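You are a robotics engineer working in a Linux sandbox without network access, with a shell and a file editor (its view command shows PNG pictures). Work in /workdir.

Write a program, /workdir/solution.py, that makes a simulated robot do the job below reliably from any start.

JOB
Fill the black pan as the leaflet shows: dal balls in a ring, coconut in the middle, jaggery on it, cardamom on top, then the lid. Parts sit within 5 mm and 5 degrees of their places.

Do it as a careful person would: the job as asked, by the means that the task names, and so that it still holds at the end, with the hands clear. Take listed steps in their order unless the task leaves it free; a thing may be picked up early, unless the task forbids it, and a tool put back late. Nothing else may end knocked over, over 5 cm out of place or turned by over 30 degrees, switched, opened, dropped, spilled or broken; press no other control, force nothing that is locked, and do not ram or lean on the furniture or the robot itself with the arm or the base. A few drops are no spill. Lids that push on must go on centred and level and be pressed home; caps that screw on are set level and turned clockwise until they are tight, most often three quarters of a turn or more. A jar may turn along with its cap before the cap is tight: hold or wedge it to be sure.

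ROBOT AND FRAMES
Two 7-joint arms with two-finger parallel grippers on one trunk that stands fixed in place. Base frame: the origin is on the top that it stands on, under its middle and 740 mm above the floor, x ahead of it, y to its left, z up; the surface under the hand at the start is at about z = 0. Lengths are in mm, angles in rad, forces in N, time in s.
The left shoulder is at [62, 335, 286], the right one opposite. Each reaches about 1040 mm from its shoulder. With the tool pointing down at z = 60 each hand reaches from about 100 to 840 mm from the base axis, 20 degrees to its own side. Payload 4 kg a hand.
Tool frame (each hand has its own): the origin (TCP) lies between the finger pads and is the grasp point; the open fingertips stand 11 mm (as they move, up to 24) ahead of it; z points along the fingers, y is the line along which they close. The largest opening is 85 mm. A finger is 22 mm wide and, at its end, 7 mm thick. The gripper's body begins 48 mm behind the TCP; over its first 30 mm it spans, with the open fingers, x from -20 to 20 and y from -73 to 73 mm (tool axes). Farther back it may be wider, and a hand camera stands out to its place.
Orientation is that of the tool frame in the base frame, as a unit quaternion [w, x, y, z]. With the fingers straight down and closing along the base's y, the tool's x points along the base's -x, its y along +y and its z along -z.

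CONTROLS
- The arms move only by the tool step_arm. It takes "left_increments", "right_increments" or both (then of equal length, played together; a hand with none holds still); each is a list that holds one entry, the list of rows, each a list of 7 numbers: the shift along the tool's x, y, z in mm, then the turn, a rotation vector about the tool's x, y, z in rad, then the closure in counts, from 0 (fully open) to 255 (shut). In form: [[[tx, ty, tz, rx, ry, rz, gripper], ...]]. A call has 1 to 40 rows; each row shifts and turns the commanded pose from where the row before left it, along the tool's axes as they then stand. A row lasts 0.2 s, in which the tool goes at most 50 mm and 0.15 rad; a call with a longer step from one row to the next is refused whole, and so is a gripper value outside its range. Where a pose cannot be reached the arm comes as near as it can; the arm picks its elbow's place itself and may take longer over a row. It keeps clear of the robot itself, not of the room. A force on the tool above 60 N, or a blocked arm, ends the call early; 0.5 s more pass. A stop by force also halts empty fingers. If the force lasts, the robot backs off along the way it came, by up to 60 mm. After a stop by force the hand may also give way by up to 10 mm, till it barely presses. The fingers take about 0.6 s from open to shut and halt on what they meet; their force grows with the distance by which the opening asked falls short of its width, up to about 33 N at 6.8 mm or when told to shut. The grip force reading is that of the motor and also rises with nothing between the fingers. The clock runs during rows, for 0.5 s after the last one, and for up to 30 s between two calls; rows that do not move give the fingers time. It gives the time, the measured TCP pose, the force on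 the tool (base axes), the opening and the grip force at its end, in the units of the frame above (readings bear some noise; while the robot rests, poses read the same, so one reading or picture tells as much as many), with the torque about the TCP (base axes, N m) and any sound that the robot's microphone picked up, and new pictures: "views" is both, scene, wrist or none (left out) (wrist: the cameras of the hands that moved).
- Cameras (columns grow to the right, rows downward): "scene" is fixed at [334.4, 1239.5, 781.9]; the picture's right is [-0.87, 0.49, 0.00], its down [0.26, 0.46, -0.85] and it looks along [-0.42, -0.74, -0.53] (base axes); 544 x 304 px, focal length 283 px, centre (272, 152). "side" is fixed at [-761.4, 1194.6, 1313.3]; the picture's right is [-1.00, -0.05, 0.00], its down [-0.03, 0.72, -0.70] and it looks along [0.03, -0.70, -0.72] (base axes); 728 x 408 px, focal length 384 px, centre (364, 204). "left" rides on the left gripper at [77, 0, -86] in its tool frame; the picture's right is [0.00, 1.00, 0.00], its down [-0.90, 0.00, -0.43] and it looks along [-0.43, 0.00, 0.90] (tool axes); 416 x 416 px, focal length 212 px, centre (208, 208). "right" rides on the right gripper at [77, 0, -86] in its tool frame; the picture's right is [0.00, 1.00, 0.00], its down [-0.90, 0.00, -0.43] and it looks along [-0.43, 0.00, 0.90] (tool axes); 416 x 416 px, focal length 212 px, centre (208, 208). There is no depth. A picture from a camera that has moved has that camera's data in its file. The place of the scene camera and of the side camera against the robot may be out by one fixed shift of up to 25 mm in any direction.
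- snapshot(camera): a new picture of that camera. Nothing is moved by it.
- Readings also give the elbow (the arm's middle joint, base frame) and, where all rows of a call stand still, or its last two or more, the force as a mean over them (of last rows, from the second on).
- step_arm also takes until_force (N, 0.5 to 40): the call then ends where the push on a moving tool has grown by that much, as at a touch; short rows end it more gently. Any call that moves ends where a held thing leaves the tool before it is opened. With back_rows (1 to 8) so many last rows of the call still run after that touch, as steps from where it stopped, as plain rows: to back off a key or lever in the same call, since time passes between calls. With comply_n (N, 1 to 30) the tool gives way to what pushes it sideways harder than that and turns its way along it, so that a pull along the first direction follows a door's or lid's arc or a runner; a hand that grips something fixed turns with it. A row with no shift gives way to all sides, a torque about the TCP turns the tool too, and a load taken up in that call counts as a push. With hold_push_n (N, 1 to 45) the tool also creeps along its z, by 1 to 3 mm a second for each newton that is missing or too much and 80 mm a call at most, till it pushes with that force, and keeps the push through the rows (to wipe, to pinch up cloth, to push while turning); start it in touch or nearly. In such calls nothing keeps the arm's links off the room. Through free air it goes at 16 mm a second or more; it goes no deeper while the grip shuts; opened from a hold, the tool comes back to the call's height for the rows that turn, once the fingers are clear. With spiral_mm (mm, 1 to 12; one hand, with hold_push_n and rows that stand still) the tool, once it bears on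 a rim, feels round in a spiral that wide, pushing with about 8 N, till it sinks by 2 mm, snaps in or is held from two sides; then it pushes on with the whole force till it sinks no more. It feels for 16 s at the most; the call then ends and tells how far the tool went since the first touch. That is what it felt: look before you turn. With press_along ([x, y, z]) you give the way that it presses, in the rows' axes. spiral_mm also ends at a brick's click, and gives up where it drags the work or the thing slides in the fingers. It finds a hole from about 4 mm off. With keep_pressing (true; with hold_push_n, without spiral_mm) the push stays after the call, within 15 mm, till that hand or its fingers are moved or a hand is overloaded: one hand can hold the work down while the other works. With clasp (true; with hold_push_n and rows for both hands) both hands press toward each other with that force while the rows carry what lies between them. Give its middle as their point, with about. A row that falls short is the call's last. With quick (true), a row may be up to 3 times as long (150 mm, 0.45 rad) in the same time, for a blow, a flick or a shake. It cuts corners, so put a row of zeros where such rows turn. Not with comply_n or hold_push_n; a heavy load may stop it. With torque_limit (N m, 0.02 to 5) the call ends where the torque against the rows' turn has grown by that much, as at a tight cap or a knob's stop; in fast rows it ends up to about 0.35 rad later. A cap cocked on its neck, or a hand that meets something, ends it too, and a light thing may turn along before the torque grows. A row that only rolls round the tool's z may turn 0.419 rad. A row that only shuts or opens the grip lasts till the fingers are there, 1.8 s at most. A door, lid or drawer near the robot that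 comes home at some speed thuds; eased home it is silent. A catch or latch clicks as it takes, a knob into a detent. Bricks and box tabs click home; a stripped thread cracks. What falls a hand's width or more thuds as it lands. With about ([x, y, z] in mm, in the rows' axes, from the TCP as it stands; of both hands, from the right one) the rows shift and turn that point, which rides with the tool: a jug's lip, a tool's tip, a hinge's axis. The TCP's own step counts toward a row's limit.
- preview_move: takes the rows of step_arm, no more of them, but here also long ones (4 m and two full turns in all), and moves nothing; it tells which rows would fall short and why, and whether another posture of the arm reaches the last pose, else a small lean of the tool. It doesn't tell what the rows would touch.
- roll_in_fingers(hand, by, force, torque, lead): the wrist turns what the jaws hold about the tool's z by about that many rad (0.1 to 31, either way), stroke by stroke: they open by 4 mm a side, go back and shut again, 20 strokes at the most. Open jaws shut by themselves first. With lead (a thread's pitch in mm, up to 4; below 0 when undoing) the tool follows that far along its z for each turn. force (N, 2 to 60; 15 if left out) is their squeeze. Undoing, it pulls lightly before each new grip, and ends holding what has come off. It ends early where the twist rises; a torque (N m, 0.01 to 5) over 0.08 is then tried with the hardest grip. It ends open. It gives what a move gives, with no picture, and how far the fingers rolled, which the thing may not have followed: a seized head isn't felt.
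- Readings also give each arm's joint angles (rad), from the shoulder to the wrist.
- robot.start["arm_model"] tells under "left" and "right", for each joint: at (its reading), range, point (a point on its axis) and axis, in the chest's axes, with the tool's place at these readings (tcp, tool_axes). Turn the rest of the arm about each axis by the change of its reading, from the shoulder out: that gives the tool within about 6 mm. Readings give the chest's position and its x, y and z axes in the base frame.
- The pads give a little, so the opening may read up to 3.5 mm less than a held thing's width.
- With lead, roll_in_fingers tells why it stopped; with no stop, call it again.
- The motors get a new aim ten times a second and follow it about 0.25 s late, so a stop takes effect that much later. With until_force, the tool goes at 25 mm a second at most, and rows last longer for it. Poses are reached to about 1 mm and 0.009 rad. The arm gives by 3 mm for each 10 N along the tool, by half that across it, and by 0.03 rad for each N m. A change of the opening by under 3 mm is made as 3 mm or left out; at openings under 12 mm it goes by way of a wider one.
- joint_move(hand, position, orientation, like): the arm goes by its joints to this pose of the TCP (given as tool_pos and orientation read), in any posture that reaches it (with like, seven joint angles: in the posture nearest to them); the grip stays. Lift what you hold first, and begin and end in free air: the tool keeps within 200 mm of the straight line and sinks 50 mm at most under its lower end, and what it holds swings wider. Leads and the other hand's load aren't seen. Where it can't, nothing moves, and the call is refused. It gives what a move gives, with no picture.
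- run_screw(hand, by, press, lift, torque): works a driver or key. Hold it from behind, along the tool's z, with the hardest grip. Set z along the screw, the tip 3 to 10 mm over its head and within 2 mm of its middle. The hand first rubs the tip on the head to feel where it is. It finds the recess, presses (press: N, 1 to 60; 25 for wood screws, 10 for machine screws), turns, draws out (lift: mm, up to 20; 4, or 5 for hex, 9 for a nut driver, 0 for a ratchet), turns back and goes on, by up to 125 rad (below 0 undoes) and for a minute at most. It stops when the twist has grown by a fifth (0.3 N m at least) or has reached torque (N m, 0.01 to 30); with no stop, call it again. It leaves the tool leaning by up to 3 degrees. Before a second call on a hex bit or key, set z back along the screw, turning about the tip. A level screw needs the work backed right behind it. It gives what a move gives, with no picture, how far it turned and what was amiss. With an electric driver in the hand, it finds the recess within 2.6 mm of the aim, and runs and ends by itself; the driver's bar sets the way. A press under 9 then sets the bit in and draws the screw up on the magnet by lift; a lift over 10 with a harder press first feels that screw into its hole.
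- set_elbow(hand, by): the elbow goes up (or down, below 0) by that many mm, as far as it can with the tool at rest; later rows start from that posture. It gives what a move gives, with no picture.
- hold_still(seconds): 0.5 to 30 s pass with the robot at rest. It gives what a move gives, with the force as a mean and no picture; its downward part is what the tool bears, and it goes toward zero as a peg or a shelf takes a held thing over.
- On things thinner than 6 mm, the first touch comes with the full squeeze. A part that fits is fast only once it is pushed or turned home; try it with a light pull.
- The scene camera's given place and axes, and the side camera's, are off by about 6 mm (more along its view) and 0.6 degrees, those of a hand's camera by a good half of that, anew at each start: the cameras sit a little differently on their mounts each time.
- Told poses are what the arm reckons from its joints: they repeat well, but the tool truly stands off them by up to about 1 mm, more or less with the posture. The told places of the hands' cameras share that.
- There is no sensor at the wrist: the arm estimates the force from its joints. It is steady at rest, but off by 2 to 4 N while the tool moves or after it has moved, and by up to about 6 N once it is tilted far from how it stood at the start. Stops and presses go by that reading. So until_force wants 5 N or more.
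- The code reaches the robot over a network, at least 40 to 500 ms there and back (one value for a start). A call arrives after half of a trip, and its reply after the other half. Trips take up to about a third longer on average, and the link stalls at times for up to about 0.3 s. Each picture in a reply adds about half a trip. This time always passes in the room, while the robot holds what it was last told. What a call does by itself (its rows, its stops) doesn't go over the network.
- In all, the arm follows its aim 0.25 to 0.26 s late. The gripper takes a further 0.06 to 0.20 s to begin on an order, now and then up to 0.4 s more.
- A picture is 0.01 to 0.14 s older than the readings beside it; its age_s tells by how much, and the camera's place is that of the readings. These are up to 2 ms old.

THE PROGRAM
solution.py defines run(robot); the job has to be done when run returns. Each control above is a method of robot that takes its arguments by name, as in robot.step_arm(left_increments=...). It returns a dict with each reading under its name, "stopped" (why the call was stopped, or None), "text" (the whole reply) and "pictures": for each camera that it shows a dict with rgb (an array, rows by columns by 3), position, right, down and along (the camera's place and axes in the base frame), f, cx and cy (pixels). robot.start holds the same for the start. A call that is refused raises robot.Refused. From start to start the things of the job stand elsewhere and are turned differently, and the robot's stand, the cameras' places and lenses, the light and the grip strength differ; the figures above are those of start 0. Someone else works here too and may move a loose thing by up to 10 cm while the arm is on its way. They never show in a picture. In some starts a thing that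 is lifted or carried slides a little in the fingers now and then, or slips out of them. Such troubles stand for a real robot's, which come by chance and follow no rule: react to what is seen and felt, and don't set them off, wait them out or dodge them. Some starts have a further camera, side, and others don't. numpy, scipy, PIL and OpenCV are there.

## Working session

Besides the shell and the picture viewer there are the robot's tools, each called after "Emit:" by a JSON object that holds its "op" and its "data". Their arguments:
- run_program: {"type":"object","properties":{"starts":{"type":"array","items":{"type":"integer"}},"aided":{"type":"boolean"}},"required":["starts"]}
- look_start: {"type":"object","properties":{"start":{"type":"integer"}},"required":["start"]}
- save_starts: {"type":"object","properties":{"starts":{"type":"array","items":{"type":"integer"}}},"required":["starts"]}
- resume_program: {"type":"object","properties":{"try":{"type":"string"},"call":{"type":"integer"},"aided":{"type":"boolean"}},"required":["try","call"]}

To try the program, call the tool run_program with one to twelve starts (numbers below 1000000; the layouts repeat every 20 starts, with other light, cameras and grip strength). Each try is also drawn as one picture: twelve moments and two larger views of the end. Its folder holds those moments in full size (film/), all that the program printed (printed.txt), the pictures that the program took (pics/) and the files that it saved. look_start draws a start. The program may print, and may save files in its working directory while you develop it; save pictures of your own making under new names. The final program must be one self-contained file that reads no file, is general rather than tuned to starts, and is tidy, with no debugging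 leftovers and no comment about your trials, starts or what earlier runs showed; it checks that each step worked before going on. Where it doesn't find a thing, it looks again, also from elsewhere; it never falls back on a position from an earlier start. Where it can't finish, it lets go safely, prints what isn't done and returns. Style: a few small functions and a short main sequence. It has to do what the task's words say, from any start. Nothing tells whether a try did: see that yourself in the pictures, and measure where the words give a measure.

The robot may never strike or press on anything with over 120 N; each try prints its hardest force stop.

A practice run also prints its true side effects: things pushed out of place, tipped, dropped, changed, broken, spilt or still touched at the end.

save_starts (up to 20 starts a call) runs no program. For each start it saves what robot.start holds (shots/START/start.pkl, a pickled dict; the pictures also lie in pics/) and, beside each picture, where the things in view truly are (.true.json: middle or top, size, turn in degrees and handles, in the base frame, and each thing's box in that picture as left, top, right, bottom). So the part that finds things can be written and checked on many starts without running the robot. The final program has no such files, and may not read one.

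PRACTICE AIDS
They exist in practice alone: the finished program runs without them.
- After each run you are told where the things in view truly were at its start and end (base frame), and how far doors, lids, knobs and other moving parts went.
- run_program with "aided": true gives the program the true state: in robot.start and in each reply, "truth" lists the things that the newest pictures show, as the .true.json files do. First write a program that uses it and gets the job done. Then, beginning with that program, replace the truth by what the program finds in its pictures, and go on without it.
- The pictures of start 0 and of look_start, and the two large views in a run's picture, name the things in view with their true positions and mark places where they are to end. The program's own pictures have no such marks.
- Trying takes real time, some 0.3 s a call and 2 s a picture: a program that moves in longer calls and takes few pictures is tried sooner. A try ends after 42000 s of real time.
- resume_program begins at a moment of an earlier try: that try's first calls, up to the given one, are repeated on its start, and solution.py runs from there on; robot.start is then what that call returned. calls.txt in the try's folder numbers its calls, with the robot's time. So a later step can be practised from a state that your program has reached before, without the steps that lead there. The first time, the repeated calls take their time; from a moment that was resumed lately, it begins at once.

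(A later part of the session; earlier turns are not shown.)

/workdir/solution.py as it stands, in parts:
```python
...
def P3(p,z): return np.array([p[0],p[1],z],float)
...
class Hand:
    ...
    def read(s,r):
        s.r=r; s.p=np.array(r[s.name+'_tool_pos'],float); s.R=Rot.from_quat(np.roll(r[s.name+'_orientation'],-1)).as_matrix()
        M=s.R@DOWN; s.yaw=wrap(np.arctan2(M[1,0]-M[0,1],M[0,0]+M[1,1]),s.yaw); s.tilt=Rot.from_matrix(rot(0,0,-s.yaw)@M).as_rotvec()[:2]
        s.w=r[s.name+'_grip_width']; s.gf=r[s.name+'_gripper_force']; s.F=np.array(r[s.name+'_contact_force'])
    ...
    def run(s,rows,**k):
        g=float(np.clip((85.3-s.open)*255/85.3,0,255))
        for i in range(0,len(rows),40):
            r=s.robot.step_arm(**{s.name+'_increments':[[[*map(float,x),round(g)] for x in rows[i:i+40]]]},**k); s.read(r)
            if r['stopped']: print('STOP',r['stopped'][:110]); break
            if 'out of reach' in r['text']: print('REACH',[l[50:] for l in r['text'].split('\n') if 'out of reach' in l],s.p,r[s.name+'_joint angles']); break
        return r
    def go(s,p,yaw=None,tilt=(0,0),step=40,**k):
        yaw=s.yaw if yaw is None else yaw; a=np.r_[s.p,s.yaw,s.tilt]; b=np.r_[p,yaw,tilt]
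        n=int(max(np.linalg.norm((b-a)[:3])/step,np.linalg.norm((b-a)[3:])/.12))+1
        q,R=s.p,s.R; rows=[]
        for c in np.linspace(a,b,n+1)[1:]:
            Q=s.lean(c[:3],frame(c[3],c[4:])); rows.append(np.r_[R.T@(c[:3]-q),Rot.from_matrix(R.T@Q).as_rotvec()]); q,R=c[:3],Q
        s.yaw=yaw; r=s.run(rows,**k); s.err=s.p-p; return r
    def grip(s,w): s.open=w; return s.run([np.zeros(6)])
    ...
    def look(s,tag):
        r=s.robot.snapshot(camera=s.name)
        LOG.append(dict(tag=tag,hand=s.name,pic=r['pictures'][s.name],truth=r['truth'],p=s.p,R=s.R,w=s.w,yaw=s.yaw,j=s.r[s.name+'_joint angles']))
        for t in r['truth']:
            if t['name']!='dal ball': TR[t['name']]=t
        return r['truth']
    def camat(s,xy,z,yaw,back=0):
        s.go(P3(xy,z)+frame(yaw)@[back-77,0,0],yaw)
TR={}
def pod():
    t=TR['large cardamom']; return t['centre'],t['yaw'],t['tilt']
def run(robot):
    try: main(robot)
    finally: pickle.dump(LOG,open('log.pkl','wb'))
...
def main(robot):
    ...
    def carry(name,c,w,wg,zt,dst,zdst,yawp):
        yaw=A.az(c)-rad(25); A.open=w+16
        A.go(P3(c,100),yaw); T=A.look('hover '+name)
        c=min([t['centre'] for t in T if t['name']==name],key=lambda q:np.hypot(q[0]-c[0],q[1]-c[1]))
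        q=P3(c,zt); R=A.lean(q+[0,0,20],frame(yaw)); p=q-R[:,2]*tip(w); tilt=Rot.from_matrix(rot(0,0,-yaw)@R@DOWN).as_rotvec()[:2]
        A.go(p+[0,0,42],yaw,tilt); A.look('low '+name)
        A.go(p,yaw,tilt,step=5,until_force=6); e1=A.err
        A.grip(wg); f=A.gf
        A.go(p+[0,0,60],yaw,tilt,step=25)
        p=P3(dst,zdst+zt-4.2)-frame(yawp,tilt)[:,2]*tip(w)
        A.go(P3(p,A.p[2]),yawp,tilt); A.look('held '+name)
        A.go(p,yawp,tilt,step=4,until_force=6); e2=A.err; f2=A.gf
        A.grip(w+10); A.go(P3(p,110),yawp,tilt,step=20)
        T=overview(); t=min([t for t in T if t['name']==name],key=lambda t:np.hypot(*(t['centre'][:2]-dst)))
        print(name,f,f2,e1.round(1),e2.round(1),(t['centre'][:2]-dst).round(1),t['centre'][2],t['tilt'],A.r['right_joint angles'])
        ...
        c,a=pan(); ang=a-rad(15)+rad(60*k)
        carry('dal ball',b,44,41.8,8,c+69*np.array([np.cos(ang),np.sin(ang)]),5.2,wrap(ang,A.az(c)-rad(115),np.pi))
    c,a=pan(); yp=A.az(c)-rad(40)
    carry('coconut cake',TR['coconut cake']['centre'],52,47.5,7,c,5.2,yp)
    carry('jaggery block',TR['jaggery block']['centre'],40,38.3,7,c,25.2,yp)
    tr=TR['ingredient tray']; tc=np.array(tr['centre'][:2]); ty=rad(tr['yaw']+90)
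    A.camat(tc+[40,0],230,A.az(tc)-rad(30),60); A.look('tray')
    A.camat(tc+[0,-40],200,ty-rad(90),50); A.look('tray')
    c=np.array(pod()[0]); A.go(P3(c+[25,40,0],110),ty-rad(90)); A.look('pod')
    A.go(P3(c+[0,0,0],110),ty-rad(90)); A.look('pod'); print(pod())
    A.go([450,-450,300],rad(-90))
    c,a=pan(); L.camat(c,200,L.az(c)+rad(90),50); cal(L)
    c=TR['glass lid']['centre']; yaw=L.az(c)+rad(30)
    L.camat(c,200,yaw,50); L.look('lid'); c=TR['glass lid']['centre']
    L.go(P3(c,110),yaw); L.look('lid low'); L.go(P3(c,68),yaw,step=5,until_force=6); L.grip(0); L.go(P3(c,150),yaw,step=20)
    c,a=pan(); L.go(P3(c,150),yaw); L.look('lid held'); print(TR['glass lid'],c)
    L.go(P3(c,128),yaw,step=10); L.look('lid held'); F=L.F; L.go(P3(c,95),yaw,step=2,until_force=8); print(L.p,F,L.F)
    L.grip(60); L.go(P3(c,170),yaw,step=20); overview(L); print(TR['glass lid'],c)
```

View /workdir/v/s1.png

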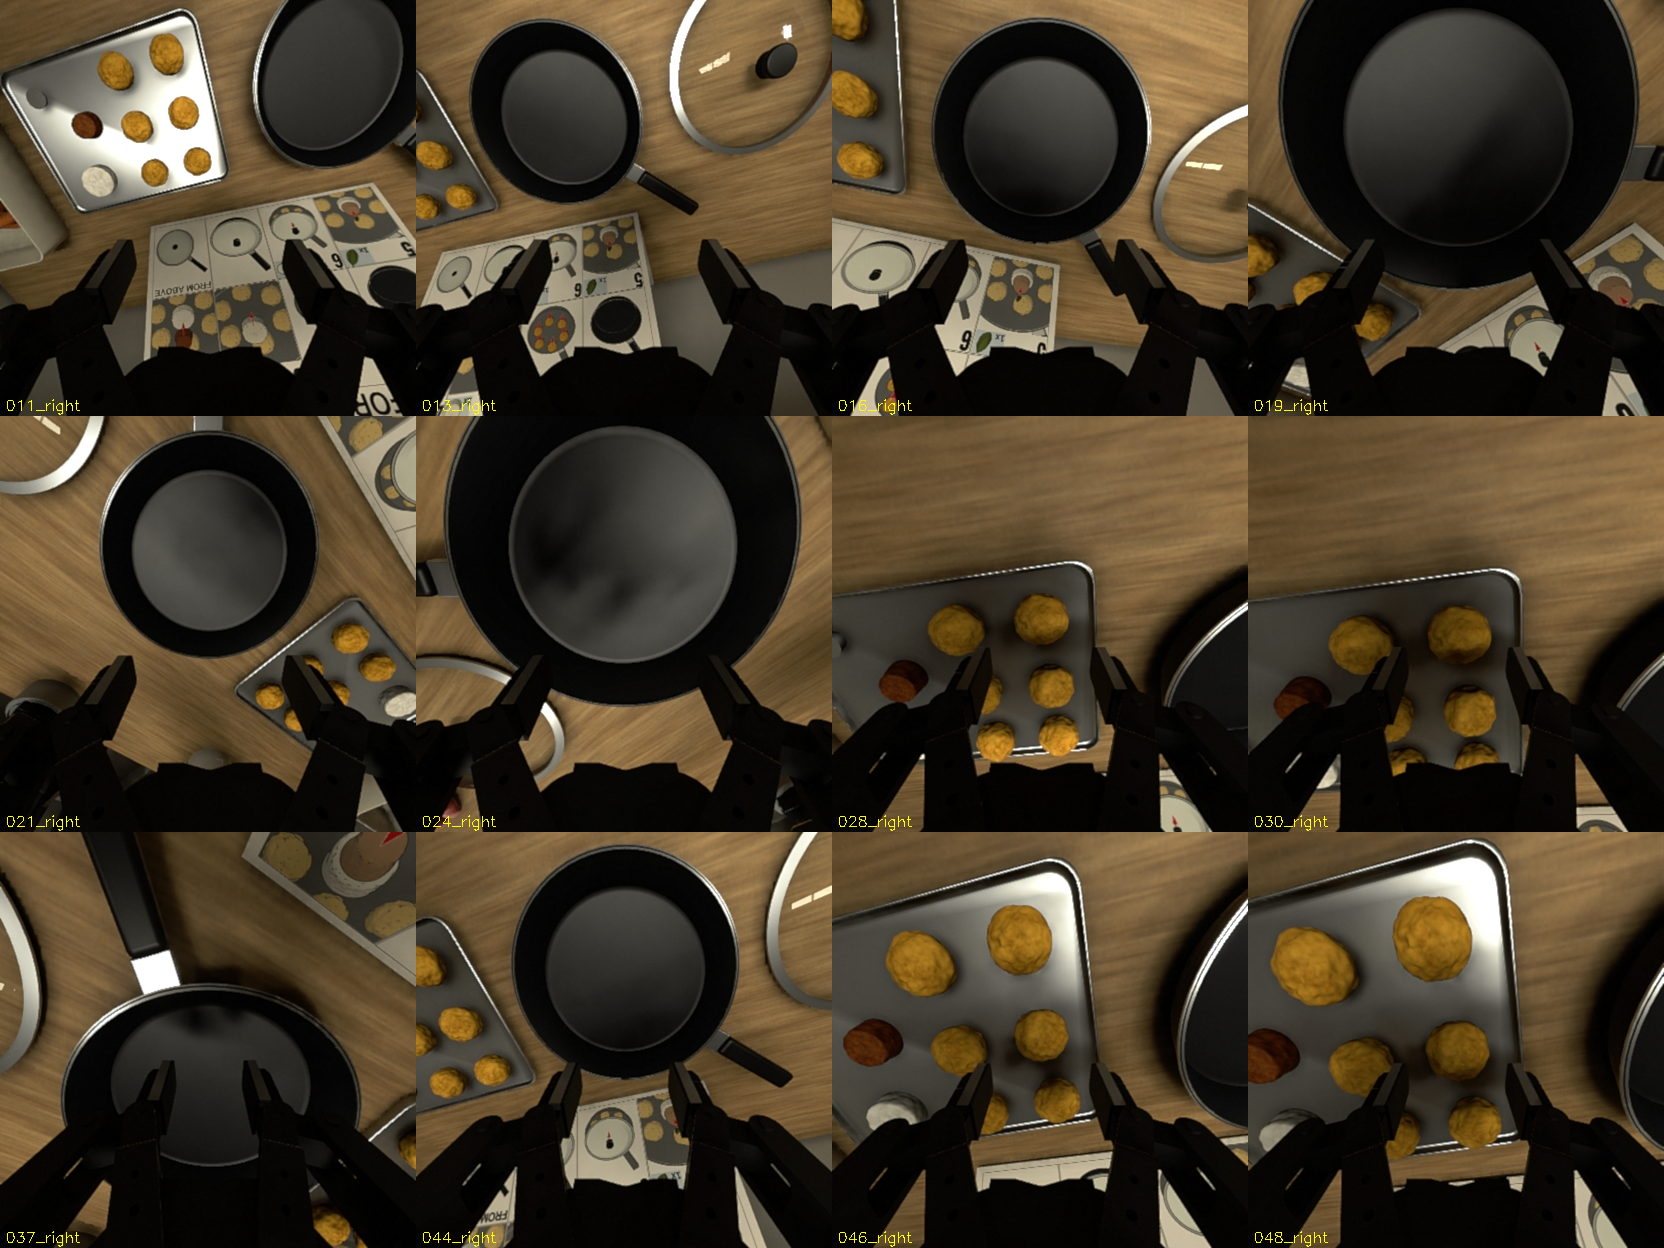

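View /workdir/v/s2.png

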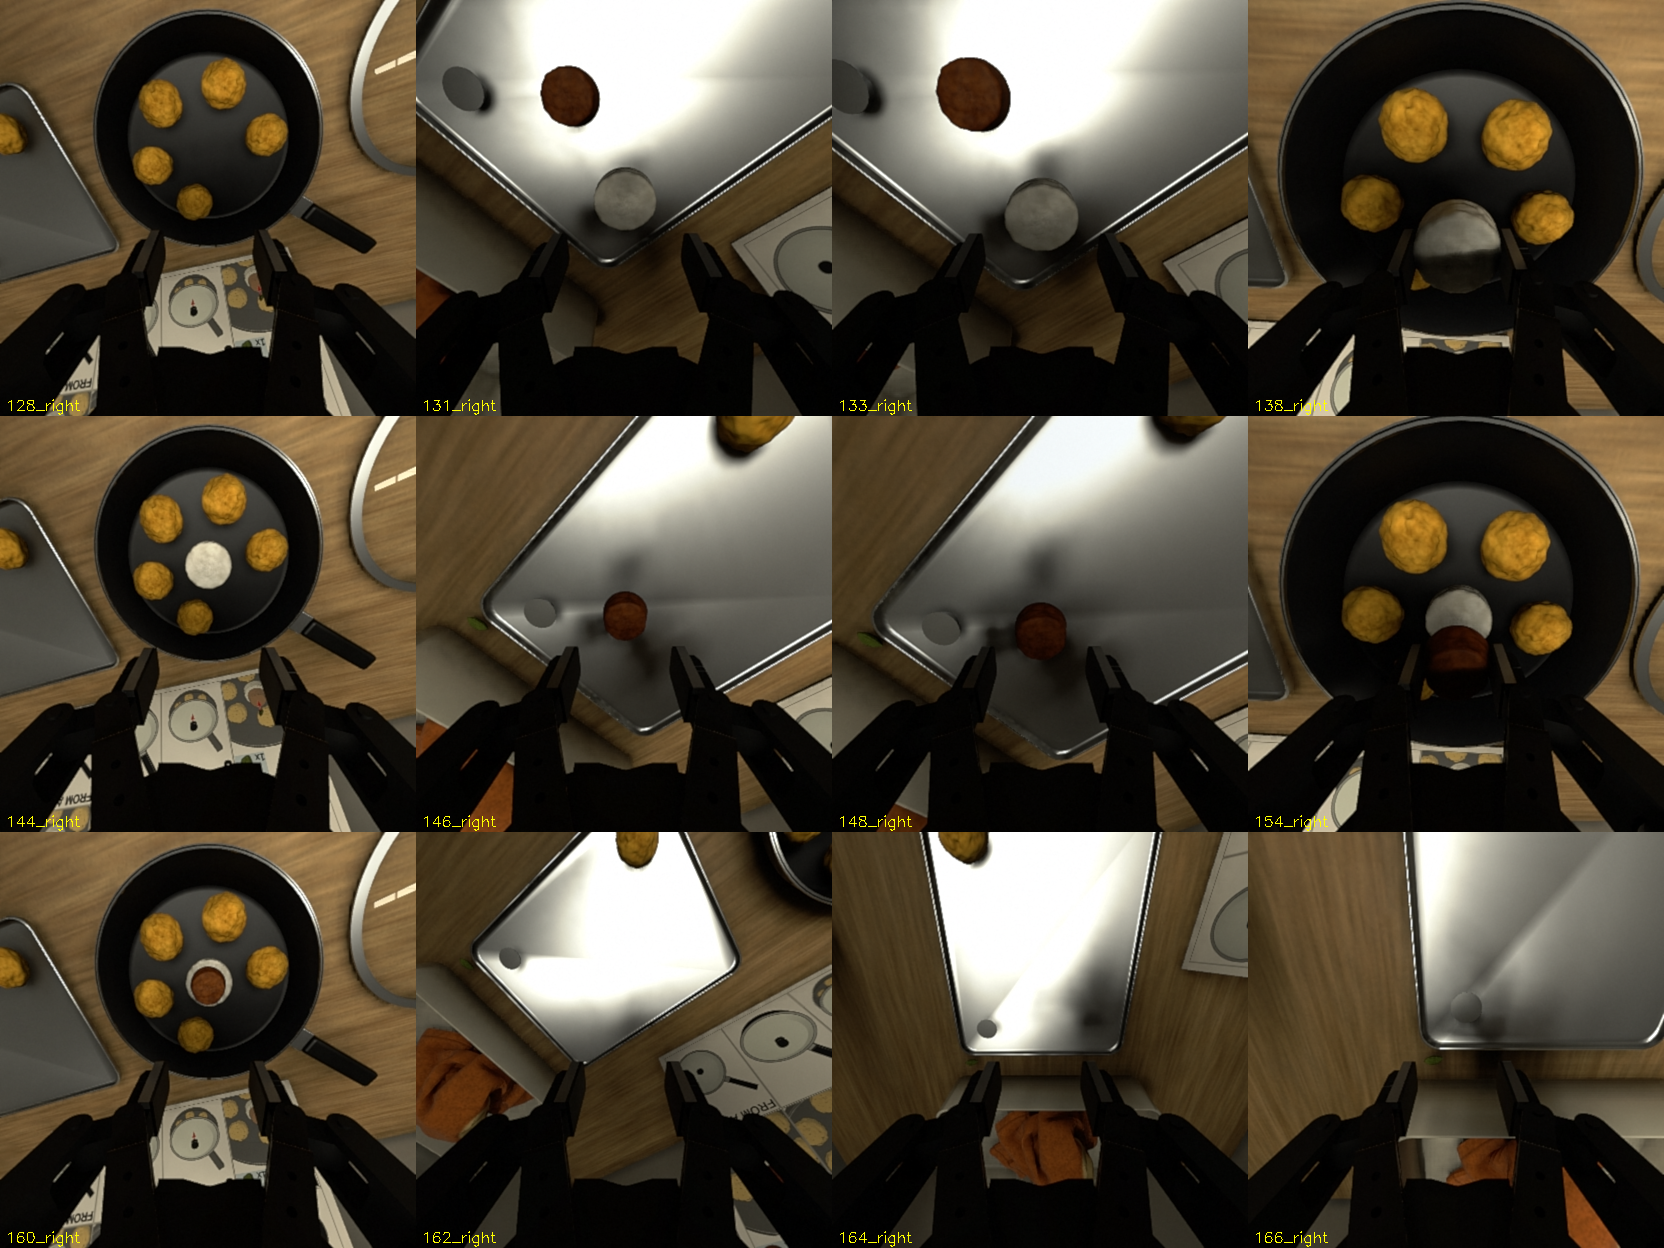

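View /workdir/v/s3.png

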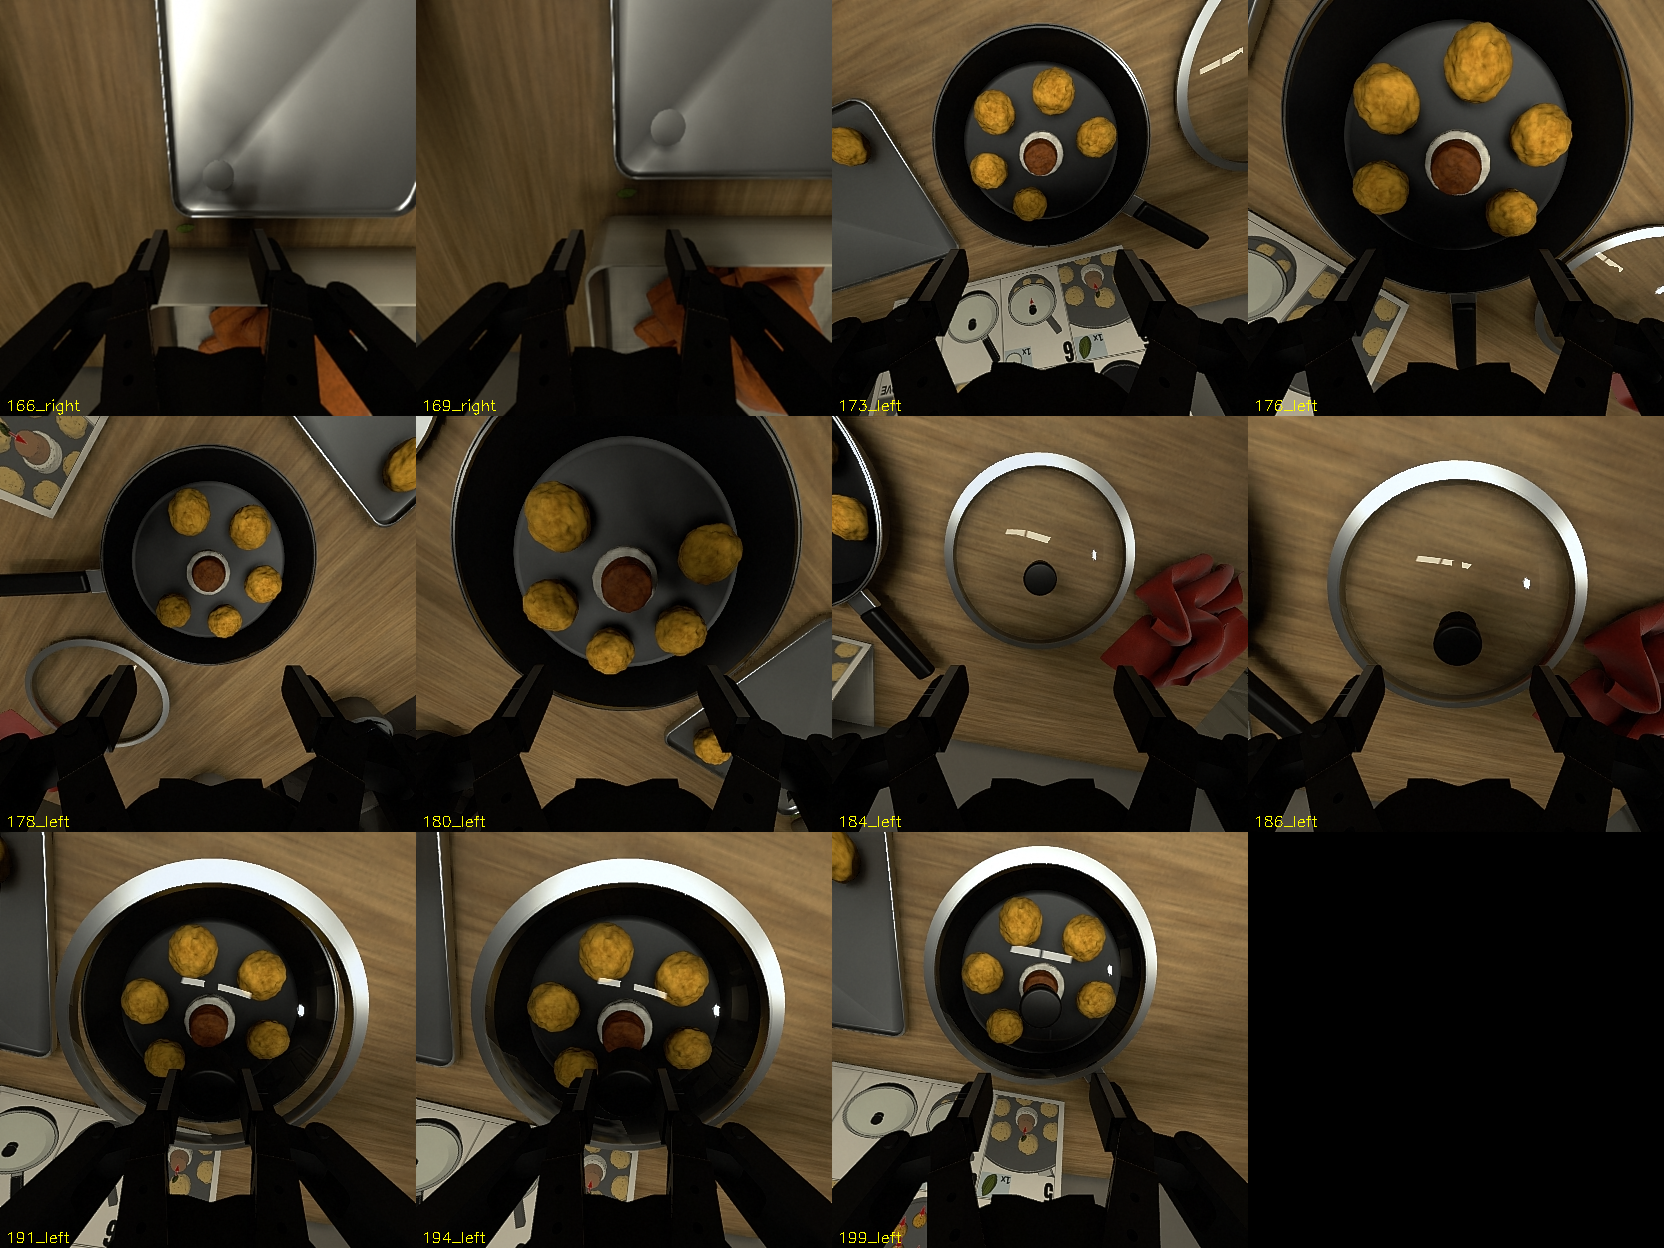

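```bash
cd /workdir; cat dev/lib.py; echo ------; tail -40 runs/009_start2/solution.py; echo -----; tail -45 runs/011_start14/solution.py; cat runs/011_start14/printed.txt | tail -30
```

```text
import numpy as np, cv2, pickle
from scipy.spatial.transform import Rotation as Rot
DOWN=np.array([[-1.,0,0],[0,1,0],[0,0,-1]])
def Rz(a): return Rot.from_rotvec([0,0,a]).as_matrix()
def Ry(a): return Rot.from_rotvec([0,a,0]).as_matrix()
def Rx(a): return Rot.from_rotvec([a,0,0]).as_matrix()
class Arm:
    def __init__(s,robot,name):
        s.robot=robot; s.n=name; s.g=0; s.upd(robot.start)
    def upd(s,r):
        s.r=r; s.p=np.array(r[s.n+'_tool_pos'],float); q=r[s.n+'_orientation']
        s.R=Rot.from_quat([q[1],q[2],q[3],q[0]]).as_matrix()
        s.w=r[s.n+'_grip_width']; s.gf=r[s.n+'_gripper_force']; s.F=np.array(r[s.n+'_contact_force'])
    def rows(s,way,step=40,turn=0.13):
        p,R=s.p,s.R; rows=[]
        for (p1,R1) in way:
            p1=np.array(p1,float); R1=R if R1 is None else R1
            rv=Rot.from_matrix(R.T@R1).as_rotvec()
            n=max(1,int(np.ceil(np.linalg.norm(p1-p)/step)),int(np.ceil(np.linalg.norm(rv)/turn)))
            d=(p1-p)/n
            for i in range(n):
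                rows.append([*map(float,R.T@d),*map(float,rv/n),s.g]); R=R@Rot.from_rotvec(rv/n).as_matrix()
            p=p1
        return rows
    def run(s,rows,**k):
        r=s.robot.step_arm(**{s.n+'_increments':[rows]},**k); s.upd(r)
        if r['stopped']: print('STOP',r['stopped'][:90])
        if 'out of reach' in r['text']: print('REACH',[l for l in r['text'].split('\n') if 'out of reach' in l],r[s.n+'_joint angles'])
        return r
    def go(s,p,R=None,step=40,**k):
        return s.run(s.rows([(p,R)],step),**k)
    def grip(s,g,n=1,**k):
        s.g=g; return s.run([[0,0,0,0,0,0,g]]*n,**k)
SH={'right':np.array([60,-330,286.]),'left':np.array([60,330,286.])}
def ori(a): return Rz(np.radians(a))@DOWN
def lean(p,R,n='right',dmin=256):
    p=np.array(p,float); d=p-SH[n]; ax=np.cross([0,0,1],d); ax/=np.linalg.norm(ax)
    for a in np.arange(0,0.6,0.005):
        R1=Rot.from_rotvec(ax*a).as_matrix()@R
        if np.linalg.norm(p-309.5*R1[:,2]-SH[n])>=dmin: return R1
def tip(w): return 11+(np.sqrt(57.15**2-(37.7-(85-w)/2)**2)-43)*13/14.1
def cnt(w): return int(round(np.clip((85.3-w)/85.3*255,0,255)))
def azim(p,n='right'): return np.degrees(np.arctan2(p[1]-SH[n][1],p[0]-SH[n][0]))
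def card(r): 
    t=[t for t in r['truth'] if 'card' in t['name']]
    return t[0] if t else None
def cs(r):
    t=card(r); return t and (t['centre'],t['yaw'],t['tilt'],t['foot_top_z'])
def wrap(a,lo,span=360): return (a-lo)%span+lo

def posture(p,R,n):
    w=np.array(p)-309.5*R[:,2]-SH[n]; d=np.linalg.norm(w); az=np.arctan2(w[1],w[0]); sg=1 if n=='right' else -1
    j2=np.pi/2-np.arcsin(w[2]/d)-np.arccos((421**2+d*d-314**2)/(842*d)); j4=np.arccos((d*d-421**2-314**2)/(2*421*314))
    psi=np.arctan2(-R[1,0],-R[0,0])
    return [float(v) for v in (sg*az,j2,0,j4,0,np.pi-j2-j4,(sg*(psi-az))%(2*np.pi)-np.pi)]
def jmove(A,p,R):
    q=Rot.from_matrix(R).as_quat()
    like=posture(p,R,A.n)
    r=A.robot.joint_move(hand=A.n,position=[float(v) for v in p],orientation=[float(q[3]),*map(float,q[:3])],like=like); A.upd(r)
    print('jmove',A.n,np.round(like,2),r[A.n+'_joint angles'],A.p,r['time'])
------
def lean(p,R,n='right',dmin=256):
    p=np.array(p,float); d=p-SH[n]; ax=np.cross([0,0,1],d); ax/=np.linalg.norm(ax)
    for a in np.arange(0,0.6,0.005):
        R1=Rot.from_rotvec(ax*a).as_matrix()@R
        if np.linalg.norm(p-309.5*R1[:,2]-SH[n])>=dmin: return R1
def tip(w): return 11+(np.sqrt(57.15**2-(37.7-(85-w)/2)**2)-43)*13/14.1
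def cnt(w): return int(round(np.clip((85.3-w)/85.3*255,0,255)))
def azim(p,n='right'): return np.degrees(np.arctan2(p[1]-SH[n][1],p[0]-SH[n][0]))
def card(r): 
    t=[t for t in r['truth'] if 'card' in t['name']]
    return t[0] if t else None
def cs(r):
    t=card(r); return t and (t['centre'],t['yaw'],t['tilt'],t['foot_top_z'])
def wrap(a,lo,span=360): return (a-lo)%span+lo
def run(robot):
    L=Arm(robot,'left'); A=Arm(robot,'right')
    T={t['name']:t for t in robot.start['truth']}
    L.go([330,400,330],ori(40))
    t=T['large cardamom']; c=np.array(t['centre']); floor=4
    pan=np.array(T['black puran pan']['centre'])+[-35,-35,0]
    rng=np.random.default_rng(0)
    for k in range(1):
        c=np.array(t['centre']); R=ori(wrap(t['yaw']-90,-170,180))
        A.g=cnt(20)
        A.go([c[0],c[1],120 if k==0 else 60],R)
        A.go([c[0],c[1],floor+25],R,step=10)
        r=A.grip(255,views='wrist'); print('grip',A.w,A.gf,cs(r),end=' ')
        r=A.go([c[0],c[1],120 if k==0 else 50],R,step=20); print(A.w,end=' ')
        floor=4.8
        a=[0.2,0.35,0.5,0.6,0.7,0.8][k%6]
        R=Rx(a)@ori(0)
        q=np.array([pan[0],pan[1]+30,floor+1.5+12*np.sin(a)])
        if k==0: A.go([q[0],q[1],120],ori(0))
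        A.go(q-R[:,2]*24+[0,0,15],R)
        r=A.go(q-R[:,2]*24,R,step=10)
        A.grip(cnt(14))
        r=A.go(A.p+[0,0,40],R,views='wrist'); print('roll',round(np.degrees(a)),'->',cs(r))
        if card(r) is None: r=A.go([pan[0]+20,pan[1],120],ori(0),views='wrist'); print(cs(r))
        t=card(r)
    A.go(A.p+[0,0,100])
-----
def run(robot):
    L=Arm(robot,'left'); A=Arm(robot,'right')
    T={t['name']:t for t in robot.start['truth']}
    L.go([380,400,300],ori(40)); jmove(L,[380,400,250],ori(90))
    t=T['large cardamom']; c=np.array(t['centre']); floor=0
    pan=np.array(T['black puran pan']['centre'])+[-35,-35,0]
    tr=T['ingredient tray']['centre']
    A.go([400,-300,250],DOWN)
    jmove(A,[400,-300,220],ori(-90))
    R=ori(-90); A.g=cnt(28)
    r=A.go([c[0],tr[1]-163,110],R,views='wrist'); print(cs(r))
    A.go([c[0],tr[1]-163,50],R,step=15)
    r=A.go([c[0],tr[1]-163,24],R,step=5,until_force=6,views='wrist'); print(A.p,cs(r))
    for w in (24,21,18,15,12,9,6):
        r=A.grip(cnt(w)); print(w,A.w,A.gf)
        if A.gf>2: break
    r=A.go(A.p+[0,0,100],R,step=15,views='wrist'); print(A.w,A.gf,cs(r))
    A.go([pan[0],pan[1],120],R); A.go([pan[0],pan[1],29.5],R,step=20); A.grip(cnt(30))
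    floor=4.8; held=[]
    for k in range(7):
        r=A.go([pan[0]+40,pan[1],70],ori(0),views='wrist'); t=card(r); print('state',cs(r))
        c=np.array(t['centre']); a=wrap(t['yaw']-90,-150,180); R=ori(a); pics=[]
        A.g=0
        for d in (30,0):
          for b in (0,-90,-180):
            r=A.go(c*[1,1,0]+[0,0,50]+ori(a+b)@[-d,0,0],ori(a+b),views='wrist'); pics.append(r['pictures']['right'])
        pickle.dump((t,pics),open(f'card{k}.pkl','wb'))
        A.g=cnt(20); A.go([c[0],c[1],45],R); A.go([c[0],c[1],floor+24.7],R,step=10)
        r=A.grip(cnt(7),views='wrist'); print(' grip',A.w,A.gf,cs(r))
        A.go([c[0],c[1],150],R)
        P=np.array([400,0,260.]); Rr=Rx(0.75)@ori(-90); Rl=Rx(0.75-np.pi/2)@ori(90)
        A.go(P-Rr[:,2]*20,Rr)
        cp=P-Rl[:,2]*45
        L.go(cp-Rl@[77,0,-86]-Rl[:,2]*60,Rl)
        r=L.go(cp-Rl@[77,0,-86],Rl,views='wrist'); held.append((r['pictures']['left'],A.p,A.R,t))
        L.go(cp-Rl@[77,0,-86]-Rl[:,2]*160,Rl)
        R=ori(0); c=pan.copy()
        A.go([c[0],c[1],150],R); A.go([c[0],c[1],50],R); A.go([c[0],c[1],floor+24.7],R,step=10); r=A.grip(cnt(16),views='wrist'); print(' put',cs(r)); 
        c=np.array(card(r)['centre']) if card(r) else c
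        A.go([c[0],c[1],50],R); A.g=cnt(1); R=ori(-90)
        A.go([c[0],c[1]-4,50],R); A.go([c[0],c[1]-4,41],R); A.go([c[0],c[1]-4,34],R,step=1,until_force=5); print(' touch',A.p,A.F)
        r=A.go(A.p+[0,16,-0.7],R,step=2); print(' rolled',A.p,A.F)
        A.go(A.p+[0,0,20],R,step=5)
    pickle.dump(held,open('held.pkl','wb'))
    A.go(A.p+[0,0,100])
state ([375.0, 32.0, 9.0], -90.0, 115, [3.0, 14.0])
REACH ['right hand out of reach, approached as far as the arm can: row 2 (row 2: joint 7 at its end (1 is at the shoulder); short by 3.0 mm and 0.122 rad)'] [1.496, 1.604, 1.89, 1.691, -1.564, 1.887, -3.06]
REACH ['right hand out of reach, approached as far as the arm can: row 1 (row 1: joint 7 at its end (1 is at the shoulder); short by 2.0 mm and 0.122 rad)'] [1.496, 1.602, 1.89, 1.691, -1.562, 1.887, -3.058]
REACH ['right hand out of reach, approached as far as the arm can: row 2 (row 2: joint 7 at its end (1 is at the shoulder); short by 0.0 mm and 0.122 rad)'] [1.571, 1.539, 1.813, 1.751, -1.494, 1.805, -3.058]
REACH ['right hand out of reach, approached as far as the arm can: row 1 (row 1: joint 7 at its end (1 is at the shoulder); short by 0.0 mm and 0.122 rad)'] [1.571, 1.538, 1.813, 1.751, -1.494, 1.805, -3.058]
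 grip 9.6 6.7 ([375.0, 32.0, 9.0], -90.0, 116, [3.0, 14.0])
REACH ['right hand out of reach, approached as far as the arm can: row 2 (row 2: joint 6, 7 at its end (1 is at the shoulder); short by 3.0 mm and 0.035 rad)'] [1.468, 1.388, 1.991, 1.662, -1.395, 2.049, -3.061]
 put ([375.0, 31.0, 9.0], -90.0, 115, [3.0, 14.0])
REACH ['right hand out of reach, approached as far as the arm can: row 2 (row 2: joint 7 at its end (1 is at the shoulder); short by 0.0 mm and 0.122 rad)'] [1.559, 1.588, 1.871, 1.758, -1.532, 1.869, -3.056]
REACH ['right hand out of reach, approached as far as the arm can: row 1 (row 1: joint 7 at its end (1 is at the shoulder); short by 1.0 mm and 0.122 rad)'] [1.559, 1.587, 1.869, 1.758, -1.532, 1.869, -3.054]
REACH ['right hand out of reach, approached as far as the arm can: row 1 (row 1: joint 7 at its end (1 is at the shoulder); short by 1.0 mm and 0.087 rad)'] [1.559, 1.587, 1.869, 1.758, -1.532, 1.869, -3.054]
 touch [374.8  31.   49.3] [-1.4  0.9  0.8]
REACH ['right hand out of reach, approached as far as the arm can: row 1 (row 1: joint 7 at its end (1 is at the shoulder); short by 1.0 mm and 0.122 rad)'] [1.559, 1.587, 1.869, 1.758, -1.532, 1.869, -3.054]
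 rolled [374.8  31.   49.3] [-1.3  1.   0.8]
REACH ['right hand out of reach, approached as far as the arm can: row 1 (row 1: joint 7 at its end (1 is at the shoulder); short by 2.0 mm and 0.122 rad)'] [1.559, 1.587, 1.869, 1.758, -1.532, 1.869, -3.054]
state ([375.0, 31.0, 9.0], -90.0, 115, [3.0, 14.0])
REACH ['right hand out of reach, approached as far as the arm can: row 2 (row 2: joint 7 at its end (1 is at the shoulder); short by 3.0 mm and 0.122 rad)'] [1.508, 1.534, 1.803, 1.688, -1.501, 1.792, -3.061]
REACH ['right hand out of reach, approached as far as the arm can: row 1 (row 1: joint 7 at its end (1 is at the shoulder); short by 2.0 mm and 0.122 rad)'] [1.508, 1.532, 1.801, 1.688, -1.499, 1.791, -3.061]
REACH ['right hand out of reach, approached as far as the arm can: row 2 (row 2: joint 7 at its end (1 is at the shoulder); short by 0.0 mm and 0.122 rad)'] [1.569, 1.546, 1.822, 1.763, -1.503, 1.812, -3.056]
REACH ['right hand out of reach, approached as far as the arm can: row 1 (row 1: joint 7 at its end (1 is at the shoulder); short by 0.0 mm and 0.122 rad)'] [1.569, 1.545, 1.822, 1.763, -1.501, 1.812, -3.056]
 grip 8.0 14.2 ([375.0, 31.0, 11.0], 91.0, 86, [6.0, 15.0])
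REACH ['right hand out of reach, approached as far as the arm can: row 3 (row 3: joint 6, 7 at its end (1 is at the shoulder); short by 8.0 mm and 0.105 rad)'] [1.466, 1.384, 1.993, 1.676, -1.395, 2.049, -3.061]
 put ([375.0, 30.0, 10.0], 90.0, 80, [4.0, 15.0])
REACH ['right hand out of reach, approached as far as the arm can: row 2 (row 2: joint 7 at its end (1 is at the shoulder); short by 1.0 mm and 0.122 rad)'] [1.564, 1.562, 1.841, 1.756, -1.506, 1.834, -3.056]
REACH ['right hand out of reach, approached as far as the arm can: row 1 (row 1: joint 7 at its end (1 is at the shoulder); short by 1.0 mm and 0.122 rad)'] [1.564, 1.56, 1.841, 1.756, -1.506, 1.834, -3.056]
REACH ['right hand out of reach, approached as far as the arm can: row 1 (row 1: joint 7 at its end (1 is at the shoulder); short by 1.0 mm and 0.087 rad)'] [1.569, 1.562, 1.84, 1.761, -1.508, 1.833, -3.056]
 touch [373.5  29.4  49.2] [-0.1  0.7  0.5]
REACH ['right hand out of reach, approached as far as the arm can: row 1 (row 1: joint 7 at its end (1 is at the shoulder); short by 1.0 mm and 0.122 rad)'] [1.567, 1.562, 1.84, 1.761, -1.508, 1.833, -3.056]
 rolled [373.6  29.4  49.3] [-0.1  0.7  0.5]
REACH ['right hand out of reach, approached as far as the arm can: row 1 (row 1: joint 7 at its end (1 is at the shoulder); short by 2.0 mm and 0.122 rad)'] [1.567, 1.562, 1.84, 1.761, -1.508, 1.833, -3.056]
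```

```bash
cd /workdir; ls shots/0 shots/0/pics; python3 - <<'E'
import json,glob,numpy as np
for s in range(20):
    T={}
    for f in glob.glob(f'shots/{s}/pics/*.true.json')+glob.glob(f'shots/{s}/*.true.json'):
        j=json.load(open(f))
        L=j if isinstance(j,list) else j.get('things',j)
        for t in L: T[t['name']]=t
    if s==0: print(T.keys())
    tr=T['ingredient tray']; a=np.radians(tr['yaw']+90); R=np.array([[np.cos(a),np.sin(a)],[-np.sin(a),np.cos(a)]])
    p=T.get('large cardamom')
    b=[v for k,v in T.items() if 'basket' in k]
    print(s,'tray',tr['centre'][:2],tr['yaw'],'pan',T['black puran pan']['yaw'],'lid',T['glass lid']['yaw'], 'pod',p and (p['centre'],(R@(np.array(p['centre'][:2])-tr['centre'][:2])).round(),p['yaw'],p['tilt']), 'basket',b and ((R@(np.array(b[0]['centre'][:2])-tr['centre'][:2])).round(),b[0]['yaw'],b[0]['size']))
E
```

```text
shots/0:
pics
start.pkl

shots/0/pics:
000_left.json
000_left.png
000_left.true.json
000_right.json
000_right.png
000_right.true.json
000_scene.json
000_scene.png
000_scene.true.json
000_side.json
000_side.png
000_side.true.json
dict_keys(['black puran pan', 'dal ball', 'coconut cake', 'jaggery block', 'large cardamom', 'glass lid', 'ingredient tray', 'puran leaflet', 'orange t-shirt', 'washing basket'])
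0 tray [346.0, -261.0] -92.0 pan -90.0 lid -90.0 pod ([269.0, -332.0, 8.0], array([-74., -74.]), 67.0, 0) basket (array([  33., -303.]), -180.0, [300.0, 230.0, 80.0])
1 tray [358.0, -160.0] -90.0 pan -90.0 lid -90.0 pod ([475.0, -248.0, 16.0], array([117., -88.]), 98.0, 0) basket (array([  10., -305.]), -180.0, [300.0, 230.0, 80.0])
2 tray [358.0, -260.0] -90.0 pan -91.0 lid -91.0 pod ([334.0, -381.0, 8.0], array([ -24., -121.]), 141.0, 0) basket (array([  10., -305.]), -180.0, [300.0, 230.0, 80.0])
3 tray [356.0, -262.0] -90.0 pan -92.0 lid -92.0 pod ([318.0, -393.0, 8.0], array([ -38., -131.]), -108.0, 0) basket (array([  12., -303.]), -180.0, [300.0, 230.0, 80.0])
4 tray [300.0, -215.0] -90.0 pan -90.0 lid -90.0 pod ([324.0, -372.0, 9.0], array([  24., -157.]), 2.0, 49) basket (array([  18., -300.]), -180.0, [300.0, 230.0, 80.0])
5 tray [356.0, -271.0] -86.0 pan -91.0 lid -91.0 pod ([286.0, -313.0, 8.0], array([-73., -37.]), -144.0, 0) basket []
6 tray [349.0, -262.0] -86.0 pan -90.0 lid -90.0 pod ([333.0, -385.0, 8.0], array([ -25., -122.]), 137.0, 0) basket (array([  -2., -304.]), -180.0, [300.0, 230.0, 80.0])
7 tray [358.0, -260.0] -90.0 pan -89.0 lid -89.0 pod ([304.0, -389.0, 8.0], array([ -54., -129.]), 127.0, 0) basket (array([  10., -305.]), -180.0, [300.0, 230.0, 80.0])
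8 tray [359.0, -223.0] -91.0 pan -92.0 lid -92.0 pod ([288.0, -303.0, 8.0], array([-70., -81.]), -110.0, 0) basket (array([  14., -292.]), -180.0, [300.0, 230.0, 80.0])
9 tray [349.0, -318.0] -95.0 pan -94.0 lid -94.0 pod ([357.0, -446.0, 8.0], array([  19., -127.]), 86.0, 0) basket (array([  45., -294.]), -180.0, [300.0, 230.0, 80.0])
10 tray [358.0, -210.0] -90.0 pan -90.0 lid -90.0 pod ([267.0, -347.0, 8.0], array([ -91., -137.]), -90.0, 114) basket (array([  10., -305.]), -180.0, [300.0, 230.0, 80.0])
11 tray [299.0, -206.0] -84.0 pan -93.0 lid -93.0 pod ([400.0, -322.0, 8.0], array([  88., -126.]), 94.0, 0) basket (array([ -13., -309.]), -180.0, [300.0, 230.0, 80.0])
12 tray [297.0, -204.0] -85.0 pan -92.0 lid -92.0 pod ([313.0, -330.0, 8.0], array([   5., -127.]), 10.0, 0) basket []
13 tray [358.0, -360.0] -90.0 pan -92.0 lid -92.0 pod ([249.0, -525.0, 4.0], array([-109., -165.]), 100.0, 180) basket (array([  10., -305.]), 180.0, [300.0, 230.0, 80.0])
14 tray [358.0, -260.0] -90.0 pan -90.0 lid -90.0 pod ([335.0, -422.0, 4.0], array([ -23., -162.]), 112.0, 114) basket (array([  10., -305.]), -180.0, [300.0, 230.0, 80.0])
15 tray [358.0, -260.0] -90.0 pan -91.0 lid -91.0 pod ([341.0, -385.0, 8.0], array([ -17., -125.]), 83.0, 0) basket (array([  10., -305.]), -180.0, [300.0, 230.0, 80.0])
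16 tray [308.0, -160.0] -90.0 pan -91.0 lid -91.0 pod ([251.0, -321.0, 4.0], array([ -57., -161.]), 73.0, 114) basket []
17 tray [358.0, -210.0] -90.0 pan -93.0 lid -93.0 pod None basket (array([  10., -305.]), -180.0, [300.0, 230.0, 80.0])
18 tray [358.0, -260.0] -90.0 pan -90.0 lid -90.0 pod ([414.0, -397.0, 9.0], array([  56., -137.]), 164.0, 22) basket (array([  10., -305.]), -180.0, [300.0, 230.0, 80.0])
19 tray [357.0, -252.0] -88.0 pan -90.0 lid -90.0 pod ([452.0, -374.0, 8.0], array([  91., -125.]), -176.0, 0) basket (array([   0., -313.]), -180.0, [300.0, 230.0, 80.0])
```

```bash
cd /workdir; python3 - <<'E'
s=open('solution.py').read()
old=s[s.index("    c=np.array(pod()[0]); A.go"):s.index("    A.go([450,-450,300],rad(-90))")]
new='''    if 'large cardamom' in TR:
        c=np.array(pod()[0]); A.camat(c,120,ty-rad(90),20); A.look('pod')
        A.go(P3(c+[0,0,0],110),ty-rad(90)); A.look('pod'); print(pod())
        A.go(P3(c+[0,25,0],70),ty-rad(90)); A.look('pod'); print(pod()); A.go(P3(A.p,200))
'''
s=s.replace(old,new)
s=s.replace("c=min([t['centre'] for t in T if t['name']==name],key=lambda q:np.hypot(q[0]-c[0],q[1]-c[1]))","c=min([t['centre'] for t in T if t['name']==name] or [c],key=lambda q:np.hypot(q[0]-c[0],q[1]-c[1]))")
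s=s.replace("t=min([t for t in T if t['name']==name],key=lambda t:np.hypot(*(t['centre'][:2]-dst)))","t=min([t for t in T if t['name']==name] or T,key=lambda t:np.hypot(*(t['centre'][:2]-dst)))")
s=s.replace("A.grip(wg); f=A.gf","A.grip(wg); f=[A.gf,A.w]; A.run([np.zeros(6)]); f+=[A.gf,A.w]")
open('solution.py','w').write(s)
import pickle,numpy as np
for s in range(40):
    S=pickle.load(open(f'shots/{s}/start.pkl','rb'))
    o=[]
    for c in ('left','right'):
        im=S['pictures'][c]['rgb'].astype(float); m=(im[...,0]>im[...,2]*1.6)&(im[...,0]>40)
        o.append((np.median(im[:230][m[:230]],0).astype(int).tolist(), round(S['pictures'][c]['f'])))
    print(s,o,'side' in S['pictures'])
E
```

```text
0 [([112, 87, 56], 212), ([72, 51, 26], 212)] True
1 [([99, 75, 47], 212), ([63, 45, 21], 212)] True
2 [([98, 77, 51], 212), ([96, 73, 46], 212)] True
3 [([96, 77, 50], 212), ([66, 48, 25], 212)] True
4 [([89, 72, 47], 212), ([74, 56, 32], 212)] True
5 [([113, 84, 51], 212), ([78, 57, 33], 212)] True
6 [([112, 84, 52], 212), ([72, 42, 15], 212)] True
7 [([100, 79, 51], 212), ([76, 55, 30], 212)] True
8 [([114, 93, 62], 212), ([79, 55, 36], 212)] True
9 [([107, 77, 46], 212), ([83, 48, 18], 212)] True
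10 [([155, 113, 70], 212), ([74, 49, 27], 212)] True
11 [([124, 93, 56], 212), ([68, 51, 26], 212)] True
12 [([97, 78, 45], 212), ([70, 54, 28], 212)] True
13 [([85, 67, 40], 212), ([82, 53, 24], 212)] True
14 [([142, 114, 74], 212), ([86, 60, 38], 212)] True
15 [([94, 72, 46], 212), ([80, 54, 29], 212)] True
16 [([110, 86, 58], 212), ([67, 49, 27], 212)] True
17 [([106, 85, 54], 212), ([62, 44, 22], 212)] True
18 [([104, 82, 52], 212), ([80, 58, 33], 212)] True
19 [([104, 80, 48], 212), ([84, 59, 33], 212)] True
20 [([167, 135, 89], 212), ([69, 46, 21], 212)] True
21 [([100, 82, 58], 212), ([63, 51, 27], 212)] True
22 [([94, 77, 50], 212), ([94, 73, 44], 212)] True
23 [([114, 87, 56], 212), ([109, 80, 48], 212)] True
24 [([105, 83, 52], 212), ([72, 54, 26], 212)] True
25 [([106, 80, 50], 212), ([75, 41, 15], 212)] True
26 [([105, 77, 48], 212), ([86, 56, 28], 212)] True
27 [([97, 78, 54], 212), ([101, 82, 53], 212)] True
28 [([100, 76, 50], 212), ([66, 43, 25], 212)] True
29 [([97, 77, 47], 212), ([114, 86, 53], 212)] True
30 [([111, 90, 61], 212), ([68, 48, 28], 212)] True
31 [([112, 91, 58], 212), ([73, 54, 30], 212)] True
32 [([97, 73, 46], 212), ([69, 52, 28], 212)] True
33 [([105, 84, 55], 212), ([84, 64, 37], 212)] True
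34 [([94, 77, 52], 212), ([63, 44, 25], 212)] True
35 [([107, 85, 56], 212), ([89, 62, 38], 212)] True
36 [([84, 64, 40], 212), ([74, 60, 35], 212)] True
37 [([123, 90, 58], 212), ([76, 48, 23], 212)] True
38 [([100, 77, 47], 212), ([72, 44, 19], 212)] True
39 [([96, 76, 49], 212), ([72, 52, 29], 212)] True
```

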